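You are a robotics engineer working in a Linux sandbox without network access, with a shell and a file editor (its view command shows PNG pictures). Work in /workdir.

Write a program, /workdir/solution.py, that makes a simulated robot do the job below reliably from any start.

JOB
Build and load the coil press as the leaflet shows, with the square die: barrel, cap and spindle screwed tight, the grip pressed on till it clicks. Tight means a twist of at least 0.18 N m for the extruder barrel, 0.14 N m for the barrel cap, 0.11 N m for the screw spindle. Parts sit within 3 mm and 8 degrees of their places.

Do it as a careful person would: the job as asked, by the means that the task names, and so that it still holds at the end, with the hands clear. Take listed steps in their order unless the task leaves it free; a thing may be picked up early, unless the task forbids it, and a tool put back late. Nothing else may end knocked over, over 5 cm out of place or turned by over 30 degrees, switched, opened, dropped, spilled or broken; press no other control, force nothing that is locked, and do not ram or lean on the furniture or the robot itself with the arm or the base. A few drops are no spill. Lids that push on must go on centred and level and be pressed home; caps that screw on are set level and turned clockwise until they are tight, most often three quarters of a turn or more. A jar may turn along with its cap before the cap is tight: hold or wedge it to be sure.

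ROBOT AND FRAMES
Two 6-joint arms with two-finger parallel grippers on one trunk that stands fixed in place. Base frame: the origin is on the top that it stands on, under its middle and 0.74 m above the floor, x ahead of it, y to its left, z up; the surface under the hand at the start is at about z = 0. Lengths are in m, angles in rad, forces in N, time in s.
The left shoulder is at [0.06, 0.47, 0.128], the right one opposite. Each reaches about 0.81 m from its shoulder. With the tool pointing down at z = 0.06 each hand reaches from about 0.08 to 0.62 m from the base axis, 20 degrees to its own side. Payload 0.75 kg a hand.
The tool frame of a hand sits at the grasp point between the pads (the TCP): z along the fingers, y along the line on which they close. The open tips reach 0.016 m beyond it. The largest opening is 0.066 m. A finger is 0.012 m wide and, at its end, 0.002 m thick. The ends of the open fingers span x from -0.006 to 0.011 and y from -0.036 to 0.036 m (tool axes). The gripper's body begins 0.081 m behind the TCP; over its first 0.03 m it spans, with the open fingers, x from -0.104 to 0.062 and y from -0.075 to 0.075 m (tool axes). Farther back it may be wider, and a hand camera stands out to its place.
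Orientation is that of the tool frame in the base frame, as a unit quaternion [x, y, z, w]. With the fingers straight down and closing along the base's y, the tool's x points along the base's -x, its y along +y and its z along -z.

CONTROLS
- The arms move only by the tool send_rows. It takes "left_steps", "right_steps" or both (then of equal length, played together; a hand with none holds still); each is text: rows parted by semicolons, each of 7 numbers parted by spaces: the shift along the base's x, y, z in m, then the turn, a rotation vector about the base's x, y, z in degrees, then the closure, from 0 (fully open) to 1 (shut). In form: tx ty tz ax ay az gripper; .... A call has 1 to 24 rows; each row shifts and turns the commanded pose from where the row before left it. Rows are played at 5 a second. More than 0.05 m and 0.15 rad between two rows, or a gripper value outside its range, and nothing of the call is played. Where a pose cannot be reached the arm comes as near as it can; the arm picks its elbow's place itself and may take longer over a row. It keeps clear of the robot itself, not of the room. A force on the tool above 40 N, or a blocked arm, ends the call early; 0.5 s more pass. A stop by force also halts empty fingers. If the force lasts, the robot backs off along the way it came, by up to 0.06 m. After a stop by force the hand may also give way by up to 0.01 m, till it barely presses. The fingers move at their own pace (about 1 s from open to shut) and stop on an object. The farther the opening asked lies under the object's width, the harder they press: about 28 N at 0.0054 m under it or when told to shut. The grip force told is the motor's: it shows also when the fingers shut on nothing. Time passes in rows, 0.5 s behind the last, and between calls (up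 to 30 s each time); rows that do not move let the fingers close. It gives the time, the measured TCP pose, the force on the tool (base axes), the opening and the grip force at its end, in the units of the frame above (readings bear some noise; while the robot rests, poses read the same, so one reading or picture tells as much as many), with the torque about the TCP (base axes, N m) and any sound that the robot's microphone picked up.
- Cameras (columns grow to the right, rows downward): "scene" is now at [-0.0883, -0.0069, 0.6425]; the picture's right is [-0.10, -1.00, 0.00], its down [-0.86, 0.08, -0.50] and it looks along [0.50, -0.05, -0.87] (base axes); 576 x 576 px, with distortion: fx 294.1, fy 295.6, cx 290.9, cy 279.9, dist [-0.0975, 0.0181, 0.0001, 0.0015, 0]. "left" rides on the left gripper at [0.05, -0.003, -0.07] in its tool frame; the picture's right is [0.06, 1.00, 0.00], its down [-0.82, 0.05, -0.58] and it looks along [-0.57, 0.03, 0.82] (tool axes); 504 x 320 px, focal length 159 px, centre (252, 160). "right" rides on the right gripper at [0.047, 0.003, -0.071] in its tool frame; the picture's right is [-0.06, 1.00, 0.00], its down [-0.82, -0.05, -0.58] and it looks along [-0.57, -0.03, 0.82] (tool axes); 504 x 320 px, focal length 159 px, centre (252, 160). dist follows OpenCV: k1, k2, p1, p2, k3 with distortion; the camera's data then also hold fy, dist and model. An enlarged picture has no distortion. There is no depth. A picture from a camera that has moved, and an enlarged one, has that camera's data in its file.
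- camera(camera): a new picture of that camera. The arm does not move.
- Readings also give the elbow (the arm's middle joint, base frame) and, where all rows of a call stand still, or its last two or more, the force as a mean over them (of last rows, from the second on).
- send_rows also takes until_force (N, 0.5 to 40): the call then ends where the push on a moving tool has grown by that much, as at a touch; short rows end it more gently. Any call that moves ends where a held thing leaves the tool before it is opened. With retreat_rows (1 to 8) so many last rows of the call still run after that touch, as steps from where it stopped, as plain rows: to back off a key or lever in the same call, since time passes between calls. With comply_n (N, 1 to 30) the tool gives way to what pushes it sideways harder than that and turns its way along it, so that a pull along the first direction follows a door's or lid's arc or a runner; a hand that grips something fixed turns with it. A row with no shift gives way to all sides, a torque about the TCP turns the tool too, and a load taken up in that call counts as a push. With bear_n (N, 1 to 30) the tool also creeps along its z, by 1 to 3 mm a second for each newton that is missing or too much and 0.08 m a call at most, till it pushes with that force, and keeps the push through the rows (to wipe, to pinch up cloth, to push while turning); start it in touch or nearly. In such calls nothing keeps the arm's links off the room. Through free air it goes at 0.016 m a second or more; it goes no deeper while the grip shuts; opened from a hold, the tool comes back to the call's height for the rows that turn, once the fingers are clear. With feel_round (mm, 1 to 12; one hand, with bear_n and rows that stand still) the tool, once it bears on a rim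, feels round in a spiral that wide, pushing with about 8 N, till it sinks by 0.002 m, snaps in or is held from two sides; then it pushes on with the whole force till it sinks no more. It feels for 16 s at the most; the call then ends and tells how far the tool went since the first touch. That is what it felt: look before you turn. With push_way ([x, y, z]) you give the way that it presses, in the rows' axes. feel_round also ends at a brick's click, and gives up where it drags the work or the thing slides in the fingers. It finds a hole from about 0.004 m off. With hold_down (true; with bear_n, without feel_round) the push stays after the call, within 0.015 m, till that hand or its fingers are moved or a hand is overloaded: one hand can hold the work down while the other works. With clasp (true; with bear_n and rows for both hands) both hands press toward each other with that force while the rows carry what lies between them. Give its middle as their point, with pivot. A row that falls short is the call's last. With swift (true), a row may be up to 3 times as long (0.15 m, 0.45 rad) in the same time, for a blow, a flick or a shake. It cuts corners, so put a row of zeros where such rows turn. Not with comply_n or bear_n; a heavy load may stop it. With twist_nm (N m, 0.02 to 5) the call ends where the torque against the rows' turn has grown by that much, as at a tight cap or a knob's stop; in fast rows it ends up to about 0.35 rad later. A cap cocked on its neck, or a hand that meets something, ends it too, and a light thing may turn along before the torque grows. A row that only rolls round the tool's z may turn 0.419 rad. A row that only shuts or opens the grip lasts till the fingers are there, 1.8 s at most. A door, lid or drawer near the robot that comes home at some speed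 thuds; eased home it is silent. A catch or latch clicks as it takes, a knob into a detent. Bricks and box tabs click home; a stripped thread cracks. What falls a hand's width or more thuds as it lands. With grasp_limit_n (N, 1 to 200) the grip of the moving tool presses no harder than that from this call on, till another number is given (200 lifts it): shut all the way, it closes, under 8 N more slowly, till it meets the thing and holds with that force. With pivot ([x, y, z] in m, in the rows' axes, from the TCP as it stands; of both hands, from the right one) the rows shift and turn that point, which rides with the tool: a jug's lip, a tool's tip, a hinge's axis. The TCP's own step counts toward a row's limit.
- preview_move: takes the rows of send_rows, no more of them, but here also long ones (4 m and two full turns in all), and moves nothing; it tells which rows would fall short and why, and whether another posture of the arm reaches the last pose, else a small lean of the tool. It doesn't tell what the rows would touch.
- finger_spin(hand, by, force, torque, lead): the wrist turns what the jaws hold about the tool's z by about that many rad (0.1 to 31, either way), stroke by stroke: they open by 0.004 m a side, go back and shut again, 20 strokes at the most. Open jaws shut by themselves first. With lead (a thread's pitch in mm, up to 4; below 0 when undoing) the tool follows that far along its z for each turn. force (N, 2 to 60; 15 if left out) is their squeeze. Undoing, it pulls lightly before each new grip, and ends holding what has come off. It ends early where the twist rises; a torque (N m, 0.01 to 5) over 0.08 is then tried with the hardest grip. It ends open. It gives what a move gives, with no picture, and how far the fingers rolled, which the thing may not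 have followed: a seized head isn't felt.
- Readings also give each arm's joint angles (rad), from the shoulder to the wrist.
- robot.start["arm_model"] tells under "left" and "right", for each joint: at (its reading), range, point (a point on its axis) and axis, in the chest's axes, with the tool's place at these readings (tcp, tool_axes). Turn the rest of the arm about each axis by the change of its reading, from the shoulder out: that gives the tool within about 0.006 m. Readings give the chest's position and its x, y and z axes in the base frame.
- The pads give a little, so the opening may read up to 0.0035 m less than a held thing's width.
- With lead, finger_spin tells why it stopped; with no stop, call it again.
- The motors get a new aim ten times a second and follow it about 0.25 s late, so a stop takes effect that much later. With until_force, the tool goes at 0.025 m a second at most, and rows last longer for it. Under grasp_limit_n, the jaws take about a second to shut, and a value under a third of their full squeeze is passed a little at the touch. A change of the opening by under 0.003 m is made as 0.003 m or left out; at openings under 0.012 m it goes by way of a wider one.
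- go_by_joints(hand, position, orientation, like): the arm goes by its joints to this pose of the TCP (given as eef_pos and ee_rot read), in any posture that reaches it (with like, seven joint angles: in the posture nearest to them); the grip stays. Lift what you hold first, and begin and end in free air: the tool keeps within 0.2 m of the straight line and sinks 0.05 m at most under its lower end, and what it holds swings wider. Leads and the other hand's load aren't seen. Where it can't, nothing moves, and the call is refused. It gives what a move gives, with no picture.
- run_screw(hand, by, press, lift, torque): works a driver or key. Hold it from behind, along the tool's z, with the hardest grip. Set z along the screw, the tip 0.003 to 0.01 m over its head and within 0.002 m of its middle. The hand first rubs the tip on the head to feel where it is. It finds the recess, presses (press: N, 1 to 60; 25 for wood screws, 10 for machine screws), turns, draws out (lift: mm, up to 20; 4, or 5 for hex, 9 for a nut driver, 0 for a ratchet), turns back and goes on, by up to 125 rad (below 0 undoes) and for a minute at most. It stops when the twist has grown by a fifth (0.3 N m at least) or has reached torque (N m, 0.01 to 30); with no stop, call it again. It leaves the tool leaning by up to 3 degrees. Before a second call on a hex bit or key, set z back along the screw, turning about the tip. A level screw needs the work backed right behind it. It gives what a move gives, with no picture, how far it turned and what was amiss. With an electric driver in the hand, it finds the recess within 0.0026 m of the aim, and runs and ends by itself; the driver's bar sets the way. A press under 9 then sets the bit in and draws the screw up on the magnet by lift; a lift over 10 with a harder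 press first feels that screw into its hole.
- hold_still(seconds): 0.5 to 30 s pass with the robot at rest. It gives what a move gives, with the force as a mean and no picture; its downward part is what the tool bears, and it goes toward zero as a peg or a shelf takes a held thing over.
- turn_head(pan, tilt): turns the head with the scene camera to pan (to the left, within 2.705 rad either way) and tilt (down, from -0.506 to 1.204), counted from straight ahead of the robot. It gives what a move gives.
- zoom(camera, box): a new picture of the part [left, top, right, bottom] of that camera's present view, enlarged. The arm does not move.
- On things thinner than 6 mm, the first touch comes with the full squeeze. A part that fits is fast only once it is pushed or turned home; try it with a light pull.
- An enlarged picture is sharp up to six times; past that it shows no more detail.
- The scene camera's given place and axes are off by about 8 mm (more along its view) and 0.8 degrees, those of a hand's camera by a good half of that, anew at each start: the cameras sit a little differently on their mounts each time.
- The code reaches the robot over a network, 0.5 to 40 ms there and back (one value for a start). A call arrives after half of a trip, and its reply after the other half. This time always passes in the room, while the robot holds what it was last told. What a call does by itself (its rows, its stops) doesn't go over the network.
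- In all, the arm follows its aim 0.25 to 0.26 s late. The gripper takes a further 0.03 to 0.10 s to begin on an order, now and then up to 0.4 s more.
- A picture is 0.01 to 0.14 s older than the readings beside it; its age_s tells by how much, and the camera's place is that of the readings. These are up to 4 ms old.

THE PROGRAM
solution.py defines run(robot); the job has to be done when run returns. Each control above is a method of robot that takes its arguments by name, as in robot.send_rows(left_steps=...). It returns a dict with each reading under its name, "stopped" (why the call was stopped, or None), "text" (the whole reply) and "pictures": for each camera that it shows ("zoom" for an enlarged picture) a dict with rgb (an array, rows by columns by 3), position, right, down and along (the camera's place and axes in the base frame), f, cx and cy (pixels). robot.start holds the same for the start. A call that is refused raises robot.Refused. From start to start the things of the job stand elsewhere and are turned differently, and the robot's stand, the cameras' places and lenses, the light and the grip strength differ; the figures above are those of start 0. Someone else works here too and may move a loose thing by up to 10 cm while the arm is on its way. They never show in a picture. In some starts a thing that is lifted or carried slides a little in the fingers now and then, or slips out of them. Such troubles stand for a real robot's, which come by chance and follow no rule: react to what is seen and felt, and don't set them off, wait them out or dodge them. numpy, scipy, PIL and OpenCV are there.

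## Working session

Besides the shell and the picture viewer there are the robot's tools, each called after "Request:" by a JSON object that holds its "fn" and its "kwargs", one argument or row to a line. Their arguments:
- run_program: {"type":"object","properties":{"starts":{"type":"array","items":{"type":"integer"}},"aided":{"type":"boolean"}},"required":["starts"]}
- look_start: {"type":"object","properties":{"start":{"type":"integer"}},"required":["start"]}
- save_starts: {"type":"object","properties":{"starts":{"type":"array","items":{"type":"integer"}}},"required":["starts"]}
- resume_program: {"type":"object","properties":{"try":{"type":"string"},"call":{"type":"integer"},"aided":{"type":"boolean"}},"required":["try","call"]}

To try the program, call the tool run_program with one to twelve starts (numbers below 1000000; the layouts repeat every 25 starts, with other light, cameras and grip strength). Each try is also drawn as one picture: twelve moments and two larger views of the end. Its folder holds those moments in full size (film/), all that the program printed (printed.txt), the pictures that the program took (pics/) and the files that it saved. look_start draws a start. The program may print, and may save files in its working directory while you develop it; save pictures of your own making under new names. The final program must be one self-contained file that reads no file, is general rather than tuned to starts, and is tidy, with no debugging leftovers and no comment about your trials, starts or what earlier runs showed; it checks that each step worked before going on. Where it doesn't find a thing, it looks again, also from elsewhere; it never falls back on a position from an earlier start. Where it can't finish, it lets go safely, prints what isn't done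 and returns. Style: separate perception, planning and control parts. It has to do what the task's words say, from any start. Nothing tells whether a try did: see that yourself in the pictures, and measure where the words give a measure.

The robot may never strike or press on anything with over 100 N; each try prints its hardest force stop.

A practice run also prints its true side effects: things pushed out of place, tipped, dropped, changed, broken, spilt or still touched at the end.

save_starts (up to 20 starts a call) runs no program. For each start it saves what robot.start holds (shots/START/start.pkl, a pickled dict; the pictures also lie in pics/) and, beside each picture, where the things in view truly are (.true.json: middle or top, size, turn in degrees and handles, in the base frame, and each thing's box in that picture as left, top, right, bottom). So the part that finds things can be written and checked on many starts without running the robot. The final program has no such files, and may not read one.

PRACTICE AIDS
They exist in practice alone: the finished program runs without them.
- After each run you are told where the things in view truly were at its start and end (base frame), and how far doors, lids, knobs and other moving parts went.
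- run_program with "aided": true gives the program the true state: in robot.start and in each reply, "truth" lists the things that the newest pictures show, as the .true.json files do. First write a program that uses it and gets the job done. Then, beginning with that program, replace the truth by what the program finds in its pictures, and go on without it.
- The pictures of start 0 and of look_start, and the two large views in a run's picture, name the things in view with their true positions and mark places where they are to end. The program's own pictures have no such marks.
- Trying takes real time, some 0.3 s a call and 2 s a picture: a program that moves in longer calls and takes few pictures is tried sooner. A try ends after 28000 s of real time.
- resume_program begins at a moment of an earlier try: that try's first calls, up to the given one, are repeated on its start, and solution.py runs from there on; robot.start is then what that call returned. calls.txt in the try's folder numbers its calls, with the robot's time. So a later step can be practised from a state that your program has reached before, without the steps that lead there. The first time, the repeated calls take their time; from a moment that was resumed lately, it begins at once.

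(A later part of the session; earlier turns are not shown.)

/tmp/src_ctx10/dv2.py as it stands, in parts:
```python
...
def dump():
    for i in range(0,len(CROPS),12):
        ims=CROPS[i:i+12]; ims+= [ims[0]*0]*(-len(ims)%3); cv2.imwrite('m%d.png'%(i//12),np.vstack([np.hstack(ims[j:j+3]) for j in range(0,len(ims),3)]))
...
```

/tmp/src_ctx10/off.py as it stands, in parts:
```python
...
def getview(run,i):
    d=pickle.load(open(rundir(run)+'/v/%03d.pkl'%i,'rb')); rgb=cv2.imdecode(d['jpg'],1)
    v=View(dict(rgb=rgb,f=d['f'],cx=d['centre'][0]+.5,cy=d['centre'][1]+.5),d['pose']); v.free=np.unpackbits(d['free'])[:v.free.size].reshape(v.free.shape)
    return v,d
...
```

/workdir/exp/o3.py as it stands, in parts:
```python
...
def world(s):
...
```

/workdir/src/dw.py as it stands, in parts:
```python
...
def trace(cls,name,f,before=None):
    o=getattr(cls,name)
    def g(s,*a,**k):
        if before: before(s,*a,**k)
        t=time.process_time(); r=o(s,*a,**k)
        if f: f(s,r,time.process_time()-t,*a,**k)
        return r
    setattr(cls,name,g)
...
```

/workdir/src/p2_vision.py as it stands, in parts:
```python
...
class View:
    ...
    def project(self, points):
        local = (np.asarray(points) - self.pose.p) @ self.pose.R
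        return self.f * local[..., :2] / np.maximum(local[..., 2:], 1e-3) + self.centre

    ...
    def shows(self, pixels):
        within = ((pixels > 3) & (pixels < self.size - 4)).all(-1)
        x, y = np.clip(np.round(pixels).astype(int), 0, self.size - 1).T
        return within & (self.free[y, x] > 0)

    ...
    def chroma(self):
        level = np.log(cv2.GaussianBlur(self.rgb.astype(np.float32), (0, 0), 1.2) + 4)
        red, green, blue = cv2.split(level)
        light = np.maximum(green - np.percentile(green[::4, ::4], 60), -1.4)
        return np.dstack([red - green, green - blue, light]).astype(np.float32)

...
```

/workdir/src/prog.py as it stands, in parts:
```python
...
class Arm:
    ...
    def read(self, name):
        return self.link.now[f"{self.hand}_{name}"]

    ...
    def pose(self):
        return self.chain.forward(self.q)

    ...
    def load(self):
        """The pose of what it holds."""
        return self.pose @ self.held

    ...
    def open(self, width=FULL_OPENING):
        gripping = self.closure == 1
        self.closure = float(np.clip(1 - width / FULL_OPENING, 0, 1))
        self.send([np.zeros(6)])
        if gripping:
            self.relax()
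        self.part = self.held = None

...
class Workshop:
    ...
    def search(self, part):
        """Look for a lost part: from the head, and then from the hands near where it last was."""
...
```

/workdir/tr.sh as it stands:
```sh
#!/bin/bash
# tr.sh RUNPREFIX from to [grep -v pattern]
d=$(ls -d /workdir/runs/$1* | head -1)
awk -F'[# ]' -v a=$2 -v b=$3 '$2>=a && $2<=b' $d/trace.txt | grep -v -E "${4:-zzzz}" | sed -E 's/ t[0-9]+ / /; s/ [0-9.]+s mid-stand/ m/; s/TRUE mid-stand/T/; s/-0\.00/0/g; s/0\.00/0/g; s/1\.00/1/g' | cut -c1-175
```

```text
truly, at the end (base frame, m): extruder stand middle [0.531, -0.034, 0.046], turned -88.0 degrees; sealing ring middle [0.532, -0.035, 0.064], turned 10.0 degrees; terracotta clay plug middle [0.531, -0.033, 0.098], turned -37.0 degrees; white clay plug middle [0.531, -0.035, 0.122], turned -100.0 degrees; extruder piston middle [0.532, -0.034, 0.144], turned -150.0 degrees; extruder barrel middle [0.531, -0.034, 0.114], turned 78.0 degrees; barrel cap middle [0.531, -0.034, 0.161], turned -1.0 degrees; screw spindle middle [0.531, -0.034, 0.193], turned -163.0 degrees; black hand grip middle [0.531, -0.034, 0.227], turned -116.0 degrees; blue towel middle [0.322, -0.541, 0.019], its own corners [[0.266, -0.623, 0.001], [0.216, -0.476, 0.002], [0.312, -0.466, 0.029], [0.437, -0.581, 0.001]], 25% lying open; teal t-shirt middle [0.382, 0.415, 0.035], its own corners (two of the hem, then the upper outer ends) [[0.462, 0.409, 0.002], [0.383, 0.389, 0.001], [0.364, 0.513, 0.001], [0.442, 0.341, 0.003]], the middle of its top edge [0.289, 0.467, 0.002], 18% lying open; folded teal t-shirt middle [0.546, 0.668, 0.031], turned 91.0 degrees; folded teal t-shirt middle [0.537, 0.663, 0.01], turned 89.0 degrees; round die middle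 [0.579, -0.366, 0.023], turned 90.0 degrees
#94 The sealing ring is in place.
#124 The square die is in place.
#379 The extruder barrel is down and turns no more under a twist of 0.23 N m.
#381 The extruder barrel is in place.
#416 The terracotta clay plug is in place.
#452 The white clay plug is in place.
#488 The extruder piston is in place.
#698 The barrel cap is down and turns no more under a twist of 0.18 N m.
#700 The barrel cap is in place.
#884 The screw spindle is down and turns no more under a twist of 0.14 N m.
#886 The screw spindle is in place.
#948 The black hand grip is not in its seat.
#978 The black hand grip is in place.
#978 The coil press is built and loaded.

start 233: the program ran to its end; ended at 1300 s after 599 calls; force stops 0; side effects: none; picture: runs/055_start233/film.png
truly, at the start (base frame, m): extruder stand middle [0.17, -0.025, 0.046], turned -90.0 degrees; sealing ring middle [0.21, 0.245, 0.023], turned -90.0 degrees; square die middle [0.12, 0.195, 0.023], turned -90.0 degrees; terracotta clay plug middle [0.236, -0.213, 0.024], turned 29.0 degrees; white clay plug middle [0.13, -0.137, 0.024], turned 170.0 degrees; extruder piston middle [0.034, -0.185, 0.01], turned 180.0 degrees; extruder barrel middle [0.022, 0.281, 0.029], turned 123.0 degrees; barrel cap middle [0.33, -0.169, 0.02], turned 162.0 degrees; screw spindle middle [0.297, -0.283, 0.024], turned -8.0 degrees; black hand grip middle [0.194, -0.317, 0.022], turned -40.0 degrees; coil press leaflet middle [0.493, 0.004, 0.133], turned -88.0 degrees; coil press ware board middle [0.19, -0.025, 0.02], turned -90.0 degrees; strap die middle [0.12, 0.125, 0.023], turned -90.0 degrees; round die middle [0.12, 0.265, 0.023], turned -90.0 degrees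; blue towel middle [0.377, 0.441, 0.019], its own corners [[0.434, 0.523, 0.001], [0.484, 0.376, 0.002], [0.388, 0.366, 0.029], [0.263, 0.481, 0.001]], 25% lying open
truly, at the end (base frame, m): extruder stand middle [0.17, -0.025, 0.046], turned -90.0 degrees; sealing ring middle [0.171, -0.025, 0.064], turned -87.0 degrees; extruder barrel middle [0.17, -0.025, 0.114], turned 146.0 degrees; barrel cap middle [0.17, -0.025, 0.161], turned 93.0 degrees; black hand grip middle [0.17, -0.025, 0.227], turned -14.0 degrees; teal t-shirt middle [0.318, -0.515, 0.035], its own corners (two of the hem, then the upper outer ends) [[0.238, -0.509, 0.002], [0.317, -0.489, 0.001], [0.336, -0.613, 0.001], [0.258, -0.441, 0.003]], the middle of its top edge [0.411, -0.567, 0.002], 18% lying open; blue towel middle [0.377, 0.441, 0.019], its own corners [[0.434, 0.523, 0.001], [0.484, 0.376, 0.002], [0.388, 0.366, 0.029], [0.263, 0.481, 0.001]], 25% lying open; folded teal t-shirt middle [0.155, -0.768, 0.031], turned -89.0 degrees; folded teal t-shirt middle [0.164, -0.763, 0.01], turned -91.0 degrees; round die middle [0.12, 0.265, 0.023], turned -90.0 degrees
#115 The sealing ring is in place.
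#152 The square die is in place.
#256 The extruder barrel is down and turns no more under a twist of 0.23 N m.
#258 The extruder barrel is in place.
#287 The terracotta clay plug is in place.
#314 The white clay plug is in place.
#347 The extruder piston is in place.
#450 The barrel cap is down and turns no more under a twist of 0.18 N m.
#452 The barrel cap is in place.
#564 The screw spindle is down and turns no more under a twist of 0.14 N m.
#566 The screw spindle is in place.
#596 The black hand grip is in place.
#596 The coil press is built and loaded.

start 238: the program ran to its end; ended at 1277 s after 600 calls; force stops 1, the hardest at 47 N; side effects: none; picture: runs/055_start238/film.png
truly, at the start (base frame, m): extruder stand middle [0.15, -0.051, 0.046], turned -111.0 degrees; sealing ring middle [0.21, 0.245, 0.023], turned -90.0 degrees; square die middle [0.12, 0.195, 0.023], turned -90.0 degrees; terracotta clay plug middle [0.295, 0.002, 0.024], turned 165.0 degrees; white clay plug middle [0.31, -0.113, 0.024], turned 72.0 degrees; extruder piston middle [0.149, -0.203, 0.022], turned 116.0 degrees; extruder barrel middle [0.209, 0.125, 0.037], turned -134.0 degrees; barrel cap middle [0.03, -0.27, 0.011], turned 174.0 degrees; screw spindle middle [0.362, -0.302, 0.012], turned -21.0 degrees; black hand grip middle [0.185, -0.291, 0.022], turned 80.0 degrees; coil press leaflet middle [0.484, 0.014, 0.133], turned -87.0 degrees; coil press ware board middle [0.19, -0.025, 0.02], turned -90.0 degrees; strap die middle [0.12, 0.125, 0.023], turned -90.0 degrees; round die middle [0.12, 0.265, 0.023], turned -90.0 degrees; teal t-shirt middle [0.318, -0.515, 0.035], its own corners (two of the hem, then the upper outer ends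) [[0.238, -0.509, 0.002], [0.317, -0.489, 0.001], [0.336, -0.613, 0.001], [0.258, -0.441, 0.003]], the middle of its top edge [0.411, -0.567, 0.002], 18% lying open; blue towel middle [0.377, 0.441, 0.019], its own corners [[0.434, 0.523, 0.001], [0.484, 0.376, 0.002], [0.388, 0.366, 0.029], [0.263, 0.481, 0.001]], 25% lying open
truly, at the end (base frame, m): extruder stand middle [0.151, -0.053, 0.046], turned -111.0 degrees; sealing ring middle [0.152, -0.053, 0.064], turned -122.0 degrees; terracotta clay plug middle [0.151, -0.052, 0.098], turned 179.0 degrees; white clay plug middle [0.151, -0.054, 0.122], turned 104.0 degrees; extruder barrel middle [0.151, -0.053, 0.114], turned -65.0 degrees; barrel cap middle [0.151, -0.053, 0.161], turned 11.0 degrees; screw spindle middle [0.151, -0.053, 0.193], turned -56.0 degrees; black hand grip middle [0.151, -0.053, 0.227], turned 38.0 degrees; teal t-shirt middle [0.318, -0.515, 0.035], its own corners (two of the hem, then the upper outer ends) [[0.238, -0.509, 0.002], [0.317, -0.489, 0.001], [0.336, -0.613, 0.001], [0.258, -0.441, 0.003]], the middle of its top edge [0.411, -0.567, 0.002], 18% lying open; blue towel middle [0.377, 0.441, 0.019], its own corners [[0.434, 0.523, 0.001], [0.484, 0.376, 0.002], [0.388, 0.366, 0.029], [0.263, 0.481, 0.001]], 25% lying open; folded teal t-shirt middle [0.155, -0.768, 0.031], turned -89.0 degrees; folded teal t-shirt middle [0.164, -0.763, 0.01], turned -91.0 degrees
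#114 The sealing ring is in place.
#151 The square die is in place.
#256 The extruder barrel is down and turns no more under a twist of 0.23 N m.
#258 The extruder barrel is in place.
#284 The terracotta clay plug is in place.
#313 The white clay plug is in place.
#341 The extruder piston is in place.
#441 The barrel cap is down and turns no more under a twist of 0.18 N m.
#443 The barrel cap is in place.
#565 The screw spindle is down and turns no more under a twist of 0.14 N m.
#567 The screw spindle is in place.
#597 The black hand grip is in place.
#597 The coil press is built and loaded.

start 227: the program ran to its end; ended at 1639 s after 779 calls; force stops 0; side effects: none; picture: runs/055_start227/film.png
truly, at the start (base frame, m): extruder stand middle [0.53, -0.075, 0.046], turned 90.0 degrees; sealing ring middle [0.49, -0.345, 0.023], turned 90.0 degrees; square die middle [0.58, -0.295, 0.023], turned 90.0 degrees; terracotta clay plug middle [0.674, 0.051, 0.012], turned 25.0 degrees; white clay plug middle [0.403, -0.118, 0.024], turned 106.0 degrees; extruder piston middle [0.609, 0.042, 0.022], turned -149.0 degrees; extruder barrel middle [0.388, -0.328, 0.035], turned 101.0 degrees; barrel cap middle [0.481, 0.144, 0.023], turned 107.0 degrees; screw spindle middle [0.522, 0.29, 0.018], turned 60.0 degrees; black hand grip middle [0.628, 0.271, 0.02], turned -41.0 degrees; folded teal t-shirt middle [0.546, 0.668, 0.031], turned 91.0 degrees; folded teal t-shirt middle [0.537, 0.663, 0.01], turned 89.0 degrees; coil press leaflet middle [0.244, -0.032, 0.133], turned 93.0 degrees; teal t-shirt middle [0.382, 0.415, 0.035], its own corners (two of the hem, then the upper outer ends) [[0.462, 0.409, 0.002], [0.383, 0.389, 0.001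], [0.364, 0.513, 0.001], [0.442, 0.341, 0.003]], the middle of its top edge [0.289, 0.467, 0.002], 18% lying open; strap die middle [0.58, -0.225, 0.023], turned 90.0 degrees; coil press ware board middle [0.51, -0.075, 0.02], turned 90.0 degrees
truly, at the end (base frame, m): extruder stand middle [0.53, -0.075, 0.046], turned 90.0 degrees; sealing ring middle [0.529, -0.075, 0.064], turned 68.0 degrees; extruder barrel middle [0.53, -0.075, 0.114], turned 34.0 degrees; barrel cap middle [0.53, -0.075, 0.161], turned -104.0 degrees; screw spindle middle [0.53, -0.075, 0.193], turned -156.0 degrees; black hand grip middle [0.53, -0.075, 0.227], turned -177.0 degrees; blue towel middle [0.322, -0.541, 0.019], its own corners [[0.266, -0.623, 0.001], [0.216, -0.476, 0.002], [0.312, -0.466, 0.029], [0.437, -0.581, 0.001]], 25% lying open; teal t-shirt middle [0.382, 0.415, 0.035], its own corners (two of the hem, then the upper outer ends) [[0.462, 0.409, 0.002], [0.383, 0.389, 0.001], [0.364, 0.513, 0.001], [0.442, 0.341, 0.003]], the middle of its top edge [0.289, 0.467, 0.002], 18% lying open; folded teal t-shirt middle [0.546, 0.668, 0.031], turned 91.0 degrees; folded teal t-shirt middle [0.537, 0.663, 0.01], turned 89.0 degrees; round die middle [0.58, -0.365, 0.023], turned 90.0 degrees
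#94 The sealing ring is in place.
#121 The square die is in place.
#248 The extruder barrel is down and turns no more under a twist of 0.23 N m.
#250 The extruder barrel is in place.
#307 The terracotta clay plug is in place.
#337 The white clay plug is in place.
#400 The extruder piston is in place.
#550 The barrel cap is down and turns no more under a twist of 0.18 N m.
#552 The barrel cap is in place.
#713 The screw spindle is down and turns no more under a twist of 0.14 N m.
#715 The screw spindle is in place.
#777 The black hand grip is in place.
#777 The coil press is built and loaded.

start 239: the program ran to its end; ended at 1848 s after 831 calls; force stops 1, the hardest at 40 N; side effects: none; picture: runs/055_start239/film.png
truly, at the start (base frame, m): extruder stand middle [0.548, -0.069, 0.046], turned 91.0 degrees; sealing ring middle [0.511, -0.34, 0.023], turned 91.0 degrees; square die middle [0.6, -0.289, 0.023], turned 91.0 degrees; terracotta clay plug middle [0.432, -0.081, 0.024], turned 103.0 degrees; white clay plug middle [0.608, 0.137, 0.024], turned 83.0 degrees; extruder piston middle [0.385, 0.133, 0.016], turned 15.0 degrees; extruder barrel middle [0.41, -0.244, 0.032], turned 65.0 degrees; barrel cap middle [0.682, 0.097, 0.011], turned -104.0 degrees; screw spindle middle [0.449, 0.255, 0.024], turned -93.0 degrees; black hand grip middle [0.542, 0.208, 0.022], turned 130.0 degrees; coil press leaflet middle [0.217, -0.03, 0.133], turned 96.0 degrees; folded teal t-shirt middle [0.546, 0.668, 0.031], turned 91.0 degrees; folded teal t-shirt middle [0.537, 0.663, 0.01], turned 89.0 degrees; coil press ware board middle [0.528, -0.069, 0.02], turned 91.0 degrees; teal t-shirt middle [0.382, 0.415, 0.035], its own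 corners (two of the hem, then the upper outer ends) [[0.462, 0.409, 0.002], [0.383, 0.389, 0.001], [0.364, 0.513, 0.001], [0.442, 0.341, 0.003]], the middle of its top edge [0.289, 0.467, 0.002], 18% lying open; strap die middle [0.6, -0.219, 0.023], turned 91.0 degrees
truly, at the end (base frame, m): extruder stand middle [0.55, -0.069, 0.046], turned 91.0 degrees; sealing ring middle [0.551, -0.07, 0.064], turned 42.0 degrees; extruder barrel middle [0.55, -0.069, 0.114], turned 30.0 degrees; barrel cap middle [0.55, -0.069, 0.161], turned -2.0 degrees; screw spindle middle [0.55, -0.069, 0.193], turned -80.0 degrees; black hand grip middle [0.55, -0.069, 0.227], turned 70.0 degrees; blue towel middle [0.322, -0.541, 0.019], its own corners [[0.266, -0.623, 0.001], [0.216, -0.476, 0.002], [0.312, -0.466, 0.029], [0.437, -0.581, 0.001]], 25% lying open; teal t-shirt middle [0.382, 0.415, 0.035], its own corners (two of the hem, then the upper outer ends) [[0.462, 0.409, 0.002], [0.383, 0.389, 0.001], [0.364, 0.513, 0.001], [0.442, 0.341, 0.003]], the middle of its top edge [0.289, 0.467, 0.002], 18% lying open; folded teal t-shirt middle [0.546, 0.668, 0.031], turned 91.0 degrees; folded teal t-shirt middle [0.537, 0.663, 0.01], turned 89.0 degrees
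#94 The sealing ring is in place.
#122 The square die is in place.
#238 The extruder barrel is down and turns no more under a twist of 0.23 N m.
#240 The extruder barrel is in place.
#269 The terracotta clay plug is in place.
#320 The white clay plug is in place.
#342 Trouble: no hand can take the extruder piston as it lies.
#399 The extruder piston is in place.
#526 The barrel cap is down and turns no more under a twist of 0.18 N m.
#528 The barrel cap is in place.
#543 Trouble: the fingers missed the screw spindle.
#550 Trouble: the screw spindle is not where it was seen.
#737 The screw spindle is down and turns no more under a twist of 0.14 N m.
#739 The screw spindle is in place.
#800 The black hand grip is not in its seat.
#829 The black hand grip is in place.
#829 The coil press is built and loaded.

start 244: the program ran to its end; ended at 2905 s after 945 calls; force stops 0; side effects: none; picture: runs/055_start244/film.png
truly, at the start (base frame, m): extruder stand middle [0.519, -0.052, 0.046], turned -28.0 degrees; sealing ring middle [0.49, -0.345, 0.023], turned 90.0 degrees; square die middle [0.58, -0.295, 0.023], turned 90.0 degrees; terracotta clay plug middle [0.356, -0.119, 0.016], turned -87.0 degrees; white clay plug middle [0.638, 0.161, 0.024], turned 137.0 degrees; extruder piston middle [0.355, -0.045, 0.016], turned -88.0 degrees; extruder barrel middle [0.403, -0.254, 0.037], turned 98.0 degrees; barrel cap middle [0.418, 0.129, 0.023], turned -62.0 degrees; screw spindle middle [0.661, 0.323, 0.012], turned 7.0 degrees; black hand grip middle [0.517, 0.236, 0.022], turned -170.0 degrees; coil press leaflet middle [0.205, -0.061, 0.133], turned 99.0 degrees; folded teal t-shirt middle [0.545, 0.668, 0.031], turned 91.0 degrees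; folded teal t-shirt middle [0.537, 0.663, 0.01], turned 89.0 degrees; coil press ware board middle [0.51, -0.075, 0.02], turned 90.0 degrees; teal t-shirt middle [0.382, 0.415, 0.035], its own corners (two of the hem, then the upper outer ends) [[0.462, 0.409, 0.002], [0.383, 0.389, 0.001], [0.364, 0.513, 0.001], [0.442, 0.342, 0.003]], the middle of its top edge [0.289, 0.467, 0.002], 18% lying open; strap die middle [0.58, -0.225, 0.023], turned 90.0 degrees
truly, at the end (base frame, m): extruder stand middle [0.519, -0.052, 0.046], turned -28.0 degrees; sealing ring middle [0.519, -0.053, 0.064], turned 72.0 degrees; white clay plug middle [0.638, 0.161, 0.024], turned 137.0 degrees; extruder piston middle [0.355, -0.045, 0.016], turned -88.0 degrees; extruder barrel middle [0.519, -0.052, 0.114], turned 110.0 degrees; barrel cap middle [0.418, 0.129, 0.023], turned -62.0 degrees; screw spindle middle [0.661, 0.323, 0.012], turned 7.0 degrees; black hand grip middle [0.517, 0.236, 0.022], turned -170.0 degrees; blue towel middle [0.323, -0.541, 0.019], its own corners [[0.266, -0.623, 0.001], [0.216, -0.476, 0.002], [0.312, -0.466, 0.029], [0.437, -0.581, 0.001]], 25% lying open; teal t-shirt middle [0.382, 0.415, 0.035], its own corners (two of the hem, then the upper outer ends) [[0.462, 0.409, 0.002], [0.383, 0.389, 0.001], [0.364, 0.513, 0.001], [0.442, 0.342, 0.003]], the middle of its top edge [0.289, 0.467, 0.002], 18% lying open; folded teal t-shirt middle [0.545, 0.668, 0.031], turned 91.0 degrees; folded teal t-shirt middle [0.537, 0.663, 0.01], turned 89.0 degrees; round die middle [0.58, -0.365, 0.023], turned 90.0 degrees
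#92 The sealing ring is in place.
#114 The square die stayed on the rim.
#123 Trouble: the square die sat awry in the fingers.
#150 The square die is in place.
#275 The extruder barrel is down and turns no more under a twist of 0.23 N m.
#277 The extruder barrel is in place.
#304 The terracotta clay plug is in place.
#314 Trouble: the white clay plug is not where it was seen.
#360 Trouble: the white clay plug is nowhere to be seen.
#405 Trouble: the white clay plug is nowhere to be seen.
#450 Trouble: the white clay plug is nowhere to be seen.
#495 Trouble: the white clay plug is nowhere to be seen.
#540 Trouble: the white clay plug is nowhere to be seen.
#585 Trouble: the white clay plug is nowhere to be seen.
#630 Trouble: the white clay plug is nowhere to be seen.
#675 Trouble: the white clay plug is nowhere to be seen.
#720 Trouble: the white clay plug is nowhere to be seen.
#765 Trouble: the white clay plug is nowhere to be seen.
#810 Trouble: the white clay plug is nowhere to be seen.
#855 Trouble: the white clay plug is nowhere to be seen.
#900 Trouble: the white clay plug is nowhere to be seen.
#944 Trouble: the white clay plug is nowhere to be seen.
#944 Stopped: the white clay plug could not be built in. Not built in: white clay plug, extruder piston, barrel cap, screw spindle, black hand grip.
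```

```bash
cd /workdir; grep -n "place white\|SEARCH" runs/055_start244/trace.txt | head -5; ./tr.sh 055_start244 304 362 'place ' | cut -c1-230 | head -40; cat cr.py; cat src/off.py
```

```text
11:#17 t14   place white clay plug [649.9 148.5 1.4](-0.02 -0.01 1.00) yaw -0
215:#314 t659 SEARCH white clay plug
232:#360 t830 SEARCH white clay plug
249:#405 t1000 SEARCH white clay plug
266:#450 t1168 SEARCH white clay plug
#304  c55 r ta clay plug [518.1 -67.5 85.9](0.01 0.05 1) e0.71 c1 s0.68 d [-0.7 -0.4 -1.1] m [-0.7 -0.4 84.9] T [1.0 0.0 86.0] y-69 t180
#304   on press [0.2 1.2 72.9](0.02 -0.04 1) yaw 0
#304 >> The terracotta clay plug is in place.
#304 checkpoint 4 call 304
#304 ===== white clay plug wall 848
#304   delivery l cost 2.3 0.6s
#304   delivery r cost inf 0.2s
#310  c56 l te clay plug [645.2 145.4 13.9](-0.39 0.05 0.92) e0.44 c0.12 s0.16 d [-9.0 -2.3 11.6] m [121.7 212.7 11.9] T [119.0 213.0 12.0] y137 t0
#314  c57 l te clay plug [638.0 145.3 11.7](0 0 1) e0.71 c0.13 s0.26 d [-11.5 -3.0 10.4] m [119.1 212.0 10.7] T [119.0 213.0 12.0] y137 t0
#314 >> Trouble: the white clay plug is not where it was seen.
#314 SEARCH white clay plug
#322 survey 37.0s
#360 >> Trouble: the white clay plug is nowhere to be seen.
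#360 SEARCH white clay plug
import sys,glob,cv2,numpy as np
d=sorted(glob.glob('/workdir/runs/%s'%(sys.argv[1] if '_' in sys.argv[1] else '%03d_*'%int(sys.argv[1]))))[0]
F=sorted(glob.glob(d+'/c/*.jpg')); idx=[]
for a in sys.argv[2:]:
    idx+=list(range(len(F)))[slice(*[int(x) if x else None for x in a.split(':')])] if ':' in a else [int(a)]
ims=[cv2.imread(F[i]) for i in idx]; nc=3 if len(ims)<=9 else 4
if nc==4: ims=[cv2.resize(i,None,fx=.75,fy=.75,interpolation=cv2.INTER_AREA) for i in ims]
ims+=[ims[0]*0]*(-len(ims)%nc); cv2.imwrite('/workdir/view/a.png',np.vstack([np.hstack(ims[j:j+nc]) for j in range(0,len(ims),nc)])); print(len(F))
"""Offline replay of saved views."""
from dw import *
def rundir(p): return sorted(glob.glob('/workdir/runs/%s*'%p))[0]
def getview(run,i):
    d=pickle.load(open(rundir(run)+'/v/%03d.pkl'%i,'rb')); rgb=cv2.imdecode(d['jpg'],1)
    v=View(dict(rgb=rgb,f=d['f'],cx=d['centre'][0]+.5,cy=d['centre'][1]+.5),d['pose']); v.free=np.unpackbits(d['free'])[:v.free.size].reshape(v.free.shape)
    return v,d
def picview(f):
    j=json.load(open(f[:-4]+'.json')); j['rgb']=cv2.imread(f)[:,:,::-1].copy(); return j
```

```bash
cd /workdir && python cr.py 055_start244 56 57 && python - <<'EOF'
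import sys; sys.path.insert(0,'/workdir/src')
from off import *
import re
for run,i in (('055_start244',56),('055_start244',57)):
    v,D=getview(run,i); r=D['result']
    core=v.project(r.pose(WHITE_PLUG.shape.core)); x,y=np.round(core[v.shows(core)]).astype(int).T
    print(np.median(v.chroma[y,x],0), np.median(v.rgb[y,x],0), np.median(v.chroma.reshape(-1,3),0))
# all white-plug sightings
for d in sorted(glob.glob('/workdir/runs/05[345]*')):
    T=open(d+'/trace.txt').read().split('\n'); o=[]
    for l in T:
        m=re.search(r' c(\d+) (.) te clay plug \[(.*?)\].*? e(\S+) c(\S+) ',l)
        if m and float(m[4])>.55 and len(o)<2:
            v,D=getview(d.split('/')[-1],int(m[1])); r=D['result']
            if D['shape'] is not None and D['radius']>=.01:
                core=v.project(r.pose(WHITE_PLUG.shape.core)); x,y=np.round(core[v.shows(core)]).astype(int).T
                o.append('%s c%s %s bg%s'%(m[2],m[5],np.round(np.median(v.chroma[y,x],0),2),np.round(np.median(v.chroma.reshape(-1,3),0)[:2],2)))
    print(d[-3:],*o)
EOF
```

```text
58
[0.26 0.36 0.25] [191. 146. 101.] [ 0.36  0.45 -0.04]
[0.26 0.36 0.22] [205. 158. 109.] [ 0.37  0.46 -0.04]
167 l c0.97 [0.09 0.19 0.57] bg[0.16 0.31] l c1.00 [0.09 0.19 0.56] bg[0.16 0.3 ]
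177 r c0.98 [0.09 0.2  0.38] bg[0.13 0.27] r c1.00 [0.09 0.2  0.41] bg[0.13 0.27]
179 l c0.97 [0.14 0.24 0.23] bg[0.18 0.31] l c1.00 [0.12 0.23 0.33] bg[0.18 0.31]
180
181
182 l c0.99 [0.11 0.19 0.45] bg[0.2 0.3] l c1.00 [0.11 0.2  0.32] bg[0.21 0.3 ]
184 r c0.93 [0.14 0.25 0.11] bg[0.18 0.33] r c1.00 [0.17 0.3  0.  ] bg[0.2  0.34]
185
188
190 l c0.99 [0.12 0.2  0.41] bg[0.18 0.29] l c1.00 [0.14 0.21 0.04] bg[0.19 0.31]
194 l c0.98 [0.1  0.22 0.23] bg[0.2  0.33] l c1.00 [0.09 0.2  0.29] bg[0.18 0.31]
197 l c0.99 [0.12 0.22 0.49] bg[0.18 0.31] l c1.00 [0.11 0.22 0.3 ] bg[0.2  0.31]
167 l c0.97 [0.09 0.19 0.57] bg[0.16 0.31] l c1.00 [0.09 0.19 0.56] bg[0.16 0.3 ]
179 l c0.97 [0.14 0.24 0.23] bg[0.18 0.31] l c1.00 [0.12 0.22 0.33] bg[0.18 0.32]
180 l c0.97 [0.13 0.29 0.44] bg[0.2  0.38] l c1.00 [0.14 0.29 0.45] bg[0.19 0.38]
181 l c0.99 [0.11 0.24 0.53] bg[0.2  0.33] l c1.00 [0.12 0.24 0.41] bg[0.21 0.33]
185 r c0.92 [0.16 0.23 0.45] bg[0.23 0.31] l c1.00 [0.12 0.22 0.53] bg[0.18 0.31]
188 r c0.98 [0.14 0.28 0.41] bg[0.2  0.36] r c1.00 [0.14 0.28 0.41] bg[0.2  0.35]
211 r c0.76 [0.2  0.26 0.37] bg[0.24 0.34] r c1.00 [0.19 0.26 0.36] bg[0.24 0.35]
212 r c0.99 [0.14 0.25 0.44] bg[0.21 0.34] r c0.97 [0.14 0.25 0.41] bg[0.2  0.32]
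216 l c1.00 [0.11 0.23 0.44] bg[0.19 0.32] l c1.00 [0.11 0.22 0.58] bg[0.17 0.3 ]
218 r c1.00 [0.11 0.23 0.35] bg[0.16 0.31] r c1.00 [0.11 0.23 0.36] bg[0.16 0.31]
220 r c0.94 [0.13 0.24 0.41] bg[0.18 0.32] r c1.00 [ 0.13  0.25 -0.05] bg[0.17 0.31]
221 l c1.00 [0.12 0.24 0.42] bg[0.18 0.32] l c1.00 [0.12 0.24 0.45] bg[0.18 0.32]
223 l c0.99 [0.15 0.25 0.37] bg[0.2  0.35] l c1.00 [0.15 0.25 0.36] bg[0.21 0.35]
224 l c0.97 [0.13 0.23 0.28] bg[0.24 0.34] l c1.00 [0.13 0.23 0.34] bg[0.25 0.35]
227 r c0.93 [0.17 0.26 0.38] bg[0.22 0.32] r c1.00 [0.17 0.26 0.32] bg[0.22 0.32]
229 l c0.81 [0.17 0.28 0.17] bg[0.2  0.32] l c1.00 [0.15 0.23 0.33] bg[0.19 0.31]
230 l c1.00 [0.13 0.23 0.51] bg[0.2  0.33] l c1.00 [0.16 0.28 0.48] bg[0.2  0.34]
233 r c1.00 [0.11 0.23 0.32] bg[0.15 0.31] r c1.00 [0.11 0.23 0.32] bg[0.15 0.3 ]
235 l c0.99 [0.11 0.21 0.56] bg[0.17 0.29] l c1.00 [0.11 0.21 0.48] bg[0.16 0.29]
238 r c0.68 [0.2  0.26 0.41] bg[0.28 0.35] r c1.00 [0.2  0.26 0.39] bg[0.27 0.35]
239 l c0.98 [0.11 0.19 0.28] bg[0.16 0.26] l c1.00 [0.11 0.18 0.36] bg[0.16 0.25]
240 l c0.97 [0.13 0.19 0.35] bg[0.19 0.28] l c1.00 [0.15 0.22 0.18] bg[0.21 0.32]
242 l c1.00 [0.13 0.21 0.56] bg[0.2  0.33] l c1.00 [0.13 0.21 0.6 ] bg[0.2  0.32]
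244 l c0.13 [0.26 0.36 0.22] bg[0.37 0.46]
```

View /workdir/view/a.png

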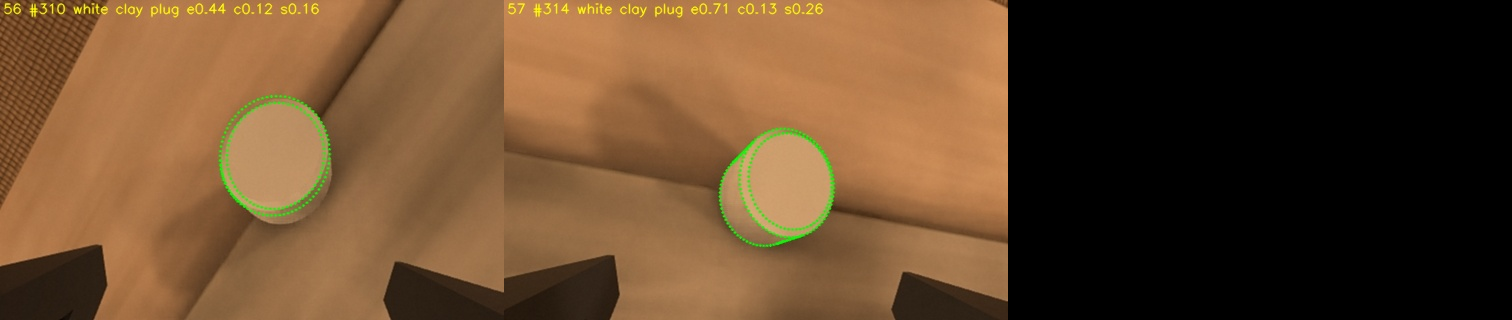

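```bash
cd /workdir && ls shots | wc -l && cat > exp/r1.py <<'EOF'
import sys; sys.path.insert(0,'/workdir/src')
from off import *
import re
rows={}
for d in sorted(glob.glob('/workdir/runs/05[345]*')):
    T=open(d+'/trace.txt').read().split('\n'); run=d.split('/')[-1]
    w=pickle.load(open(d+'/ck_setup.pkl','rb')); board=w.world.places[BOARD]
    grid=board(np.array([(x,y,.012) for x in np.arange(-.33,.331,.01) for y in np.arange(-.12,.121,.01)]))
    ref={'l':[],'r':[]}; parts=[]
    for l in T:
        m=re.search(r' c(\d+) (.) (.*?) \[(.*?)\].*? e(\S+) c(\S+) ',l)
        if m:
            v,D=getview(run,int(m[1])); r=D['result']
            if D['radius']>=.02:
                px=v.project(grid); x,y=np.round(px[v.shows(px)]).astype(int).T
                if len(x)>60: ref[m[2]].append((len(x),np.median(v.chroma[y,x,:2],0)))
            if r.edges>.6 and D['radius']>=.01 and D['shape'] is D['part'].shape:
                core=v.project(r.pose(D['part'].shape.core)); x,y=np.round(core[v.shows(core)]).astype(int).T
                if len(x): parts.append((m[2],D['part'].name,v.chroma[y,x]))
    cast={h:np.median([c for _,c in ref[h]],0) for h in ref}
    print(run[-3:],*('%s %s +-%s'%(h,np.round(cast[h],2),np.round(np.std([c for _,c in ref[h]],0),2)) for h in ref),flush=True)
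    rows[run]=(cast,parts,ref)
pickle.dump(rows,open('exp/r1.pkl','wb'))
EOF
OMP_NUM_THREADS=1 python exp/r1.py
```

```text
28
167 l [0.15 0.3 ] +-[0. 0.] r [0.18 0.31] +-[0.01 0.01]
177 l [0.13 0.3 ] +-[0.   0.01] r [0.13 0.27] +-[0.04 0.01]
179 l [0.18 0.3 ] +-[0.01 0.01] r [0.17 0.29] +-[0.01 0.01]
180 l [0.2  0.39] +-[0. 0.] r [0.16 0.33] +-[0.   0.01]
181 l [0.17 0.32] +-[0. 0.] r [0.2  0.32] +-[0.03 0.01]
182 l [0.17 0.29] +-[0.01 0.01] r [0.17 0.24] +-[0.03 0.01]
184 l [0.19 0.33] +-[0.02 0.01] r [0.17 0.31] +-[0.01 0.01]
185 l [0.18 0.33] +-[0.   0.01] r [0.22 0.31] +-[0.01 0.01]
188 l [0.17 0.33] +-[0.04 0.01] r [0.19 0.35] +-[0.   0.01]
190 l [0.18 0.28] +-[0.07 0.  ] r [0.19 0.29] +-[0. 0.]
194 l [0.15 0.29] +-[0.01 0.01] r [0.19 0.3 ] +-[0.01 0.01]
197 l [0.18 0.32] +-[0.01 0.01] r [0.13 0.29] +-[0.01 0.01]
167 l [0.15 0.3 ] +-[0.01 0.01] r [0.18 0.31] +-[0.01 0.01]
179 l [0.18 0.31] +-[0.   0.01] r [0.17 0.29] +-[0.01 0.01]
180 l [0.2  0.38] +-[0.   0.01] r [0.17 0.33] +-[0.01 0.01]
181 l [0.17 0.32] +-[0.   0.01] r [0.2  0.31] +-[0.03 0.01]
185 l [0.18 0.3 ] +-[0.   0.01] r [0.22 0.31] +-[0.01 0.01]
188 l [0.17 0.32] +-[0.03 0.01] r [0.19 0.35] +-[0.01 0.01]
211 l [0.17 0.3 ] +-[0.01 0.02] r [0.22 0.32] +-[0.01 0.01]
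212 l [0.17 0.35] +-[0.06 0.01] r [0.18 0.3 ] +-[0.04 0.01]
216 l [0.17 0.32] +-[0.   0.01] r [0.16 0.35] +-[0.01 0.01]
218 l [0.17 0.32] +-[0.   0.01] r [0.15 0.29] +-[0.04 0.01]
220 l [0.16 0.31] +-[0.01 0.01] r [0.16 0.3 ] +-[0.05 0.01]
221 l [0.18 0.33] +-[0.01 0.02] r [0.15 0.33] +-[0.05 0.01]
223 l [0.21 0.37] +-[0.   0.01] r [0.2  0.34] +-[0.01 0.01]
224 l [0.18 0.31] +-[0.01 0.01] r [0.22 0.34] +-[0.01 0.01]
227 l [0.2  0.36] +-[0.   0.01] r [0.21 0.32] +-[0.01 0.01]
229 l [0.18 0.31] +-[0.01 0.01] r [0.16 0.28] +-[0.02 0.01]
230 l [0.19 0.33] +-[0.01 0.01] r [0.16 0.3 ] +-[0.01 0.01]
233 l [0.15 0.29] +-[0.01 0.01] r [0.16 0.31] +-[0.01 0.01]
235 l [0.17 0.29] +-[0.   0.01] r [0.2  0.32] +-[0.   0.01]
238 l [0.17 0.3 ] +-[0.04 0.  ] r [0.26 0.34] +-[0.   0.01]
239 l [0.16 0.26] +-[0.03 0.01] r [0.13 0.22] +-[0.   0.01]
240 l [0.18 0.29] +-[0.06 0.02] r [0.17 0.26] +-[0.01 0.01]
242 l [0.2  0.32] +-[0.   0.01] r [0.21 0.34] +-[0.01 0.01]
244 l [0.32 0.44] +-[0.   0.01] r [0.15 0.32] +-[0.01 0.  ]
```

```bash
cd /workdir && ./tr.sh 055_start235 680 838 'place \|foot\|delivery' | cut -c1-200 | head -75
```

```text
#680 >> The screw spindle is in place.
#680 checkpoint 8 call 680
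#680 ===== black hand grip wall 1917
#680   delivery l cost 2.6 0.6s
#680   delivery r cost inf 0.1s
#686  c109 l ck hand grip [589.9 222.4 23.1](-0.41 -0.20 0.89) e0.67 c1 s0.66 d [-0.1 0.5 7.0] m [119.2 338.2 18.9] T [118.0 334.0 10.0] y-102 t0
#687  c110 l ck hand grip [587.0 220.3 17.4](0 0 1) e0.63 c0.97 s0.58 d [1.2 -0.1 -4.6] m [120.3 338.0 14.3] T [118.0 334.0 10.0] y-102 t0
#687   delivery l cost 2.5 0.6s
#687   ferry left 2.7 s cost inf
#687 PICK l black hand grip cost 2.5 lean 60 tool [ 0.12 -0.85 -0.51] -> [466.7 -117.8 233.1](0 0 1)
#691  c111 l ck hand grip [582.0 227.8 6.3](0.03 -0.04 1) e0.78 c1 s0.51 d [-5.8 6.8 -7.7] m [115.6 345.2 3.2] T [118.0 334.0 10.0] y-102 t0
#695 shut 200 op 0.0 F 26
#697 >> Trouble: the fingers missed the black hand grip.
#697   delivery l cost 2.5 0.6s
#697   delivery r cost inf 0.2s
#701  c112 l ck hand grip [585.4 205.0 19.6](-0.25 0.15 0.96) e0.69 c0.97 s0.67 d [1.1 -25.2 10.2] m [116.2 324.3 16.1] T [121.0 312.0 10.0] y-116 t0
#702  c113 l ck hand grip [588.3 202.0 14.4](0 -0.01 1) e0.80 c0.97 s0.79 d [5.4 -4.5 -4.8] m [121.6 319.7 11.3] T [121.0 312.0 10.0] y-116 t0
#702   delivery l cost 2.5 0.6s
#702   ferry left 2.5 s cost inf
#702 PICK l black hand grip cost 2.5 lean 60 tool [ 0.12 -0.85 -0.51] -> [466.7 -117.8 233.1](0 0 1)
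#706  c114 l ck hand grip [584.9 205.0 5.5](0.03 -0.04 1) e0.67 c1 s0.50 d [-3.4 2.9 -8.5] m [118.5 322.4 2.4] T [121.0 312.0 10.0] y-116 t0
#709 shut 200 op 52.0 F 33
#711 >> Trouble: the fingers missed the black hand grip.
#711   delivery l cost 2.5 0.6s
#711   delivery r cost inf 0.2s
#715  c115 l ck hand grip [599.8 193.7 24.0](-0.67 0.09 0.73) e0.68 c1 s0.67 d [8.7 -16.3 12.7] m [126.4 312.3 18.3] T [122.0 309.0 10.0] y-122 t0
#715   delivery l cost 4.6 0.2s
#715   ferry left 3.0 s cost 3.7
#715 PICK l black hand grip cost 3.7 lean 15 tool [ 0.46 -0.06 -0.89] -> [463.4 101.5 12.0](0 0 1)
#720  c116 l ck hand grip [595.4 194.1 20.1](-0.52 0.04 0.85) e0.40 c1 s0.35 d [-1.2 -0.2 -7.2] m [123.5 312.2 15.5] T [122.0 309.0 10.0] y-122 t0
#720 >> Trouble: the black hand grip does not lie as it was seen.
#720 SEARCH black hand grip
#728   place ware board [512.1 -78.9 0.0](0 0 1) yaw 90
#728   place leaflet [206.2 -123.7 0.8](0 0 1) yaw 102
#728   place stand [466.7 -117.8 13.1](0 0 1) yaw 155
#728   place wooden block [439.4 201.5 12.7](-0.01 -0.01 1) yaw 90
#728   place strap die [580.4 -230.8 19.1](0.02 -0.01 1) yaw 0
#728   place round die [578.1 -371.8 14.3](0 -0.02 1) yaw -0
#728   place sealing ring [466.7 -117.8 63.1](0 0 1) yaw 155
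#728   place square die [466.7 -117.8 78.1](0 0 1) yaw 155
#728   place extruder barrel [466.7 -117.8 67.6](0 0 1) yaw 155
#728   place terracotta clay plug [466.7 -117.8 87.1](0 0 1) yaw 155
#728   place white clay plug [466.7 -117.8 111.1](0 0 1) yaw 155
#728   place extruder piston [466.7 -117.8 135.1](0 0 1) yaw 155
#728   place barrel cap [466.7 -117.8 151.1](0 0 1) yaw 155
#728   place screw spindle [466.7 -117.8 155.1](0 0 1) yaw 155
#728   place black hand grip [588.6 194.6 15.1](-0.03 -0.02 1) yaw -0
#728 survey 7.5s
#728   delivery l cost 2.6 0.5s
#728   delivery r cost inf 0.1s
#732  c117 l ck hand grip [591.2 194.6 24.2](-0.04 0.02 1) e0.63 c0.99 s0.60 d [2.4 0.4 9.1] m [124.1 312.5 21.1] T [122.0 309.0 10.0] y-122 t0
#732   delivery l cost 2.5 0.5s
#732   ferry left 3.0 s cost inf
#732 PICK l black hand grip cost 2.5 lean 60 tool [ 0.15 -0.85 -0.51] -> [466.7 -117.8 233.1](0 0 1)
#737  c118 l ck hand grip [595.9 197.4 28.3](0.01 0.06 1) e0.26 c1 s0.16 d [3.7 2.7 14.3] m [129.4 315.7 25.2] T [39.0 315.0 10.0] y-120 t0
#737 >> Trouble: the black hand grip does not lie as it was seen.
#737 SEARCH black hand grip
#745   place ware board [512.1 -78.9 0.0](0 0 1) yaw 90
#745   place leaflet [206.2 -123.7 0.8](0 0 1) yaw 102
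#745   place stand [466.7 -117.8 13.1](0 0 1) yaw 155
#745   place wooden block [439.4 201.5 12.7](-0.01 -0.01 1) yaw 90
#745   place strap die [580.4 -230.8 19.1](0.02 -0.01 1) yaw 0
#745   place round die [578.1 -371.8 14.3](0 -0.02 1) yaw -0
#745   place sealing ring [466.7 -117.8 63.1](0 0 1) yaw 155
#745   place square die [466.7 -117.8 78.1](0 0 1) yaw 155
#745   place extruder barrel [466.7 -117.8 67.6](0 0 1) yaw 155
#745   place terracotta clay plug [466.7 -117.8 87.1](0 0 1) yaw 155
#745   place white clay plug [466.7 -117.8 111.1](0 0 1) yaw 155
#745   place extruder piston [466.7 -117.8 135.1](0 0 1) yaw 155
#745   place barrel cap [466.7 -117.8 151.1](0 0 1) yaw 155
#745   place screw spindle [466.7 -117.8 155.1](0 0 1) yaw 155
#745   place black hand grip [507.3 201.1 13.6](-0.03 -0.01 1) yaw -0
#745 survey 7.9s
#745   delivery l cost 2.5 0.9s
#745   delivery r cost inf 0.2s
```

```bash
cd /workdir && ./tr.sh 055_start235 746 838 'place \|foot\|delivery' | grep -v "place \|delivery" | cut -c1-200 | head -70; python cr.py 055_start235 109:121
```

```text
#749  c119 l ck hand grip [511.5 197.9 24.3](-0.50 0.41 0.76) e0.67 c0.99 s0.66 d [-0.5 1.1 8.4] m [39.8 319.8 18.9] T [39.0 315.0 10.0] y-120 t0
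#750  c120 l wooden block [438.4 201.4 11.6](0.04 0.02 1) e0.81 c0.72 s0.34 d [-0.4 0.3 -1.1] 0.3s
#750   ferry left 4.4 s cost 3.7
#750 PICK l black hand grip cost 3.7 lean -20 tool [ 0.27 -0.22 -0.94] -> [423.7 141.7 12.0](0 0 1)
#753  c121 l ck hand grip [509.1 201.9 23.7](-0.62 0.46 0.63) e0.49 c1 s0.45 d [-2.6 4.0 -5.3] m [36.2 324.3 16.9] T [39.0 315.0 10.0] y-120 t0
#759 shut 200 op 0.0 F 24
#761 >> Trouble: the fingers missed the black hand grip.
#764  c122 l ck hand grip [523.5 195.4 19.2](-0.02 -0.04 1) e0.77 c0.98 s0.78 d [23.3 -13.5 -6.2] m [56.7 312.8 16.1] T [55.0 305.0 10.0] y-118 t0
#764   ferry left 3.4 s cost inf
#764 PICK l black hand grip cost 2.5 lean 60 tool [-0.15 -0.85 -0.51] -> [466.7 -117.8 233.1](0 0 1)
#767  c123 l ck hand grip [520.5 199.6 6.3](0.02 -0.05 1) e0.84 c1 s0.58 d [-5.2 5.4 -7.7] m [54.1 316.9 3.2] T [55.0 305.0 10.0] y-118 t0
#770 shut 200 op 0.0 F 26
#772 >> Trouble: the fingers missed the black hand grip.
#776  c124 l ck hand grip [517.3 176.2 14.9](0.01 -0.05 1) e0.68 c0.97 s0.70 d [-4.3 -27.9 5.9] m [50.7 293.5 11.8] T [50.0 283.0 10.0] y-123 t0
#776   ferry left 3.7 s cost inf
#776 PICK l black hand grip cost 3.0 lean 60 tool [-0.15 -0.85 -0.51] -> [466.7 -117.8 233.1](0 0 1)
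#780  c125 l ck hand grip [515.7 176.6 6.0](0.02 -0.05 1) e0.89 c1 s0.60 d [-1.8 0.9 -8.1] m [49.2 293.9 2.9] T [50.0 283.0 10.0] y-123 t0
#784 shut 200 op 0.0 F 26
#786 >> Trouble: the fingers missed the black hand grip.
#790  c126 l ck hand grip [514.0 158.0 18.2](-0.16 0.24 0.96) e0.65 c0.97 s0.62 d [-4.2 -20.6 8.7] m [45.7 278.1 14.6] T [47.0 262.0 10.0] y-111 t0
#791  c127 l ck hand grip [515.6 154.1 12.8](0 0 1) e0.69 c0.97 s0.71 d [3.2 -6.3 -4.9] m [48.9 271.9 9.7] T [47.0 262.0 10.0] y-111 t0
#791   ferry left 3.7 s cost inf
#791 PICK l black hand grip cost 3.0 lean 60 tool [-0.16 -0.85 -0.51] -> [466.7 -117.8 233.1](0 0 1)
#795  c128 l ck hand grip [513.2 156.4 5.8](0.02 -0.05 1) e0.85 c1 s0.57 d [-2.2 1.9 -7.0] m [46.7 273.7 2.7] T [47.0 262.0 10.0] y-111 t0
#798 shut 200 op 0.0 F 24
#800 >> Trouble: the fingers missed the black hand grip.
#804  c129 l ck hand grip [509.3 137.4 18.8](-0.12 0.23 0.97) e0.64 c0.97 s0.63 d [-6.3 -21.5 9.5] m [41.4 257.4 15.4] T [43.0 241.0 10.0] y-107 t0
#805  c130 l ck hand grip [511.6 132.7 12.6](0 -0.01 1) e0.65 c0.96 s0.67 d [3.5 -7.0 -5.9] m [44.9 250.4 9.5] T [43.0 241.0 10.0] y-107 t0
#805   ferry left 3.5 s cost inf
#805 PICK l black hand grip cost 3.1 lean 56 tool [ 0.72  0.4  -0.56] -> [466.7 -117.8 233.1](0 0 1)
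#809  c131 l ck hand grip [508.2 120.1 13.5](-0.01 0.02 1) e0.85 c1 s0.64 d [-3.5 -12.3 0.9] m [41.4 238.1 10.4] T [43.0 241.0 10.0] y-107 t0
#812 shut 200 op 54.5 F 33
#814  c132 l ck hand grip [508.8 121.7 50.8](0 0.02 1) e0.77 c1 s0.47 d [2.4 -0.4 -2.2] m [42.1 239.7 47.7] T [42.0 241.0 49.0] y-107 t0
#814 held [13.7 0.3 21.1](-0.83 0.02 -0.55) op 0.0545
#814 picked held [13.7 0.3 21.1](-0.83 0.02 -0.55) op 0.0545
#817  c133 l stand [468.9 -117.2 11.7](-0.02 0.01 1) e0.66 c1 s0.51 d [1.6 1.0 -1.4] 0.7s
#819  c134 l ck hand grip [467.8 -113.7 252.1](0 0 1) e0.82 c1 s0.54 d [-1.2 -0.7 -0.1] m [3.1 0.8 250.4] T [1.0 2.0 252.0] y166 t1
#819 held [13.9 -1.1 21.0](-0.84 0.02 -0.55) op 0.0545
#819 LEAD l black hand grip lean 57 stretch 0.95 [0.0 0.0]
#820     foot [-2.3 3.4 228.9] aim [-1.4 2.1 230.0] tilt 0.09 F [ 18 -24   5]
#821     foot [-1.9 2.0 231.0] aim [-1.5 2.2 230.3] tilt 0.11 F [ 14 -22   5]
#822     foot [-0.3 2.6 217.8] aim [-1.4 2.1 220.0] tilt 0.10 F [  8 -12  16]
#823     foot [1.2 -1.7 206.2] aim [1.4 -2.1 219.0] tilt 0.08 F [-14  21  -6]
#824     foot [1.5 -0.9 205.2] aim [0.6 -0.8 204.0] tilt 0.01 F [-12  17  -6]
#824 led in 0 [1.5 -0.9 205.2] tilt 0.01 F [-12.  17.  -6.] op 54.5
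#825  c135 l ck hand grip [466.3 -115.5 216.7](-0.01 0 1) e0.75 c1 s0.54 d [0.1 -0.1 -0.2] m [1.5 -1.0 215.0] T [0.0 0.0 217.0] y167 t2
#825   on press [-1.8 0.3 205.0](0.01 0 1) yaw 120
#826     foot [1.4 -0.7 204.2] aim [1.5 -0.9 203.2] tilt 0 F [ 0 -1 17]
#827 STOP stopped in row 3 (left hand): the force on the tool passed its limit at 40 N (the readings are from after the 
#827 TEXT ['heard: snap']
#827     foot [-1.2 2.2 200.4] aim [1.5 -0.9 203.2] tilt 0.02 F [-5  9 -7]
#828     foot [-0.9 2.2 200.4] aim [-1.2 2.2 200.4] tilt 0.02 F [-7  8 -7]
#836  c136 r stand [461.7 -127.8 8.0](0 0 1) e0.24 c1 s0.22 d [-3.1 -13.2 -3.7] 0.9s
#837  c137 r ck hand grip [465.3 -117.1 221.0](-0.02 0 1) e0.75 c1 s0.72 d [0.4 -2.7 5.9] m [0.4 -2.7 219.4] T [0.0 0.0 215.0] y167 t0
#837   on press [-1.7 2.1 209.4](0.02 0.01 1) yaw -0
#837 >> The black hand grip is in place.
#837 >> The coil press is built and loaded.
138
```

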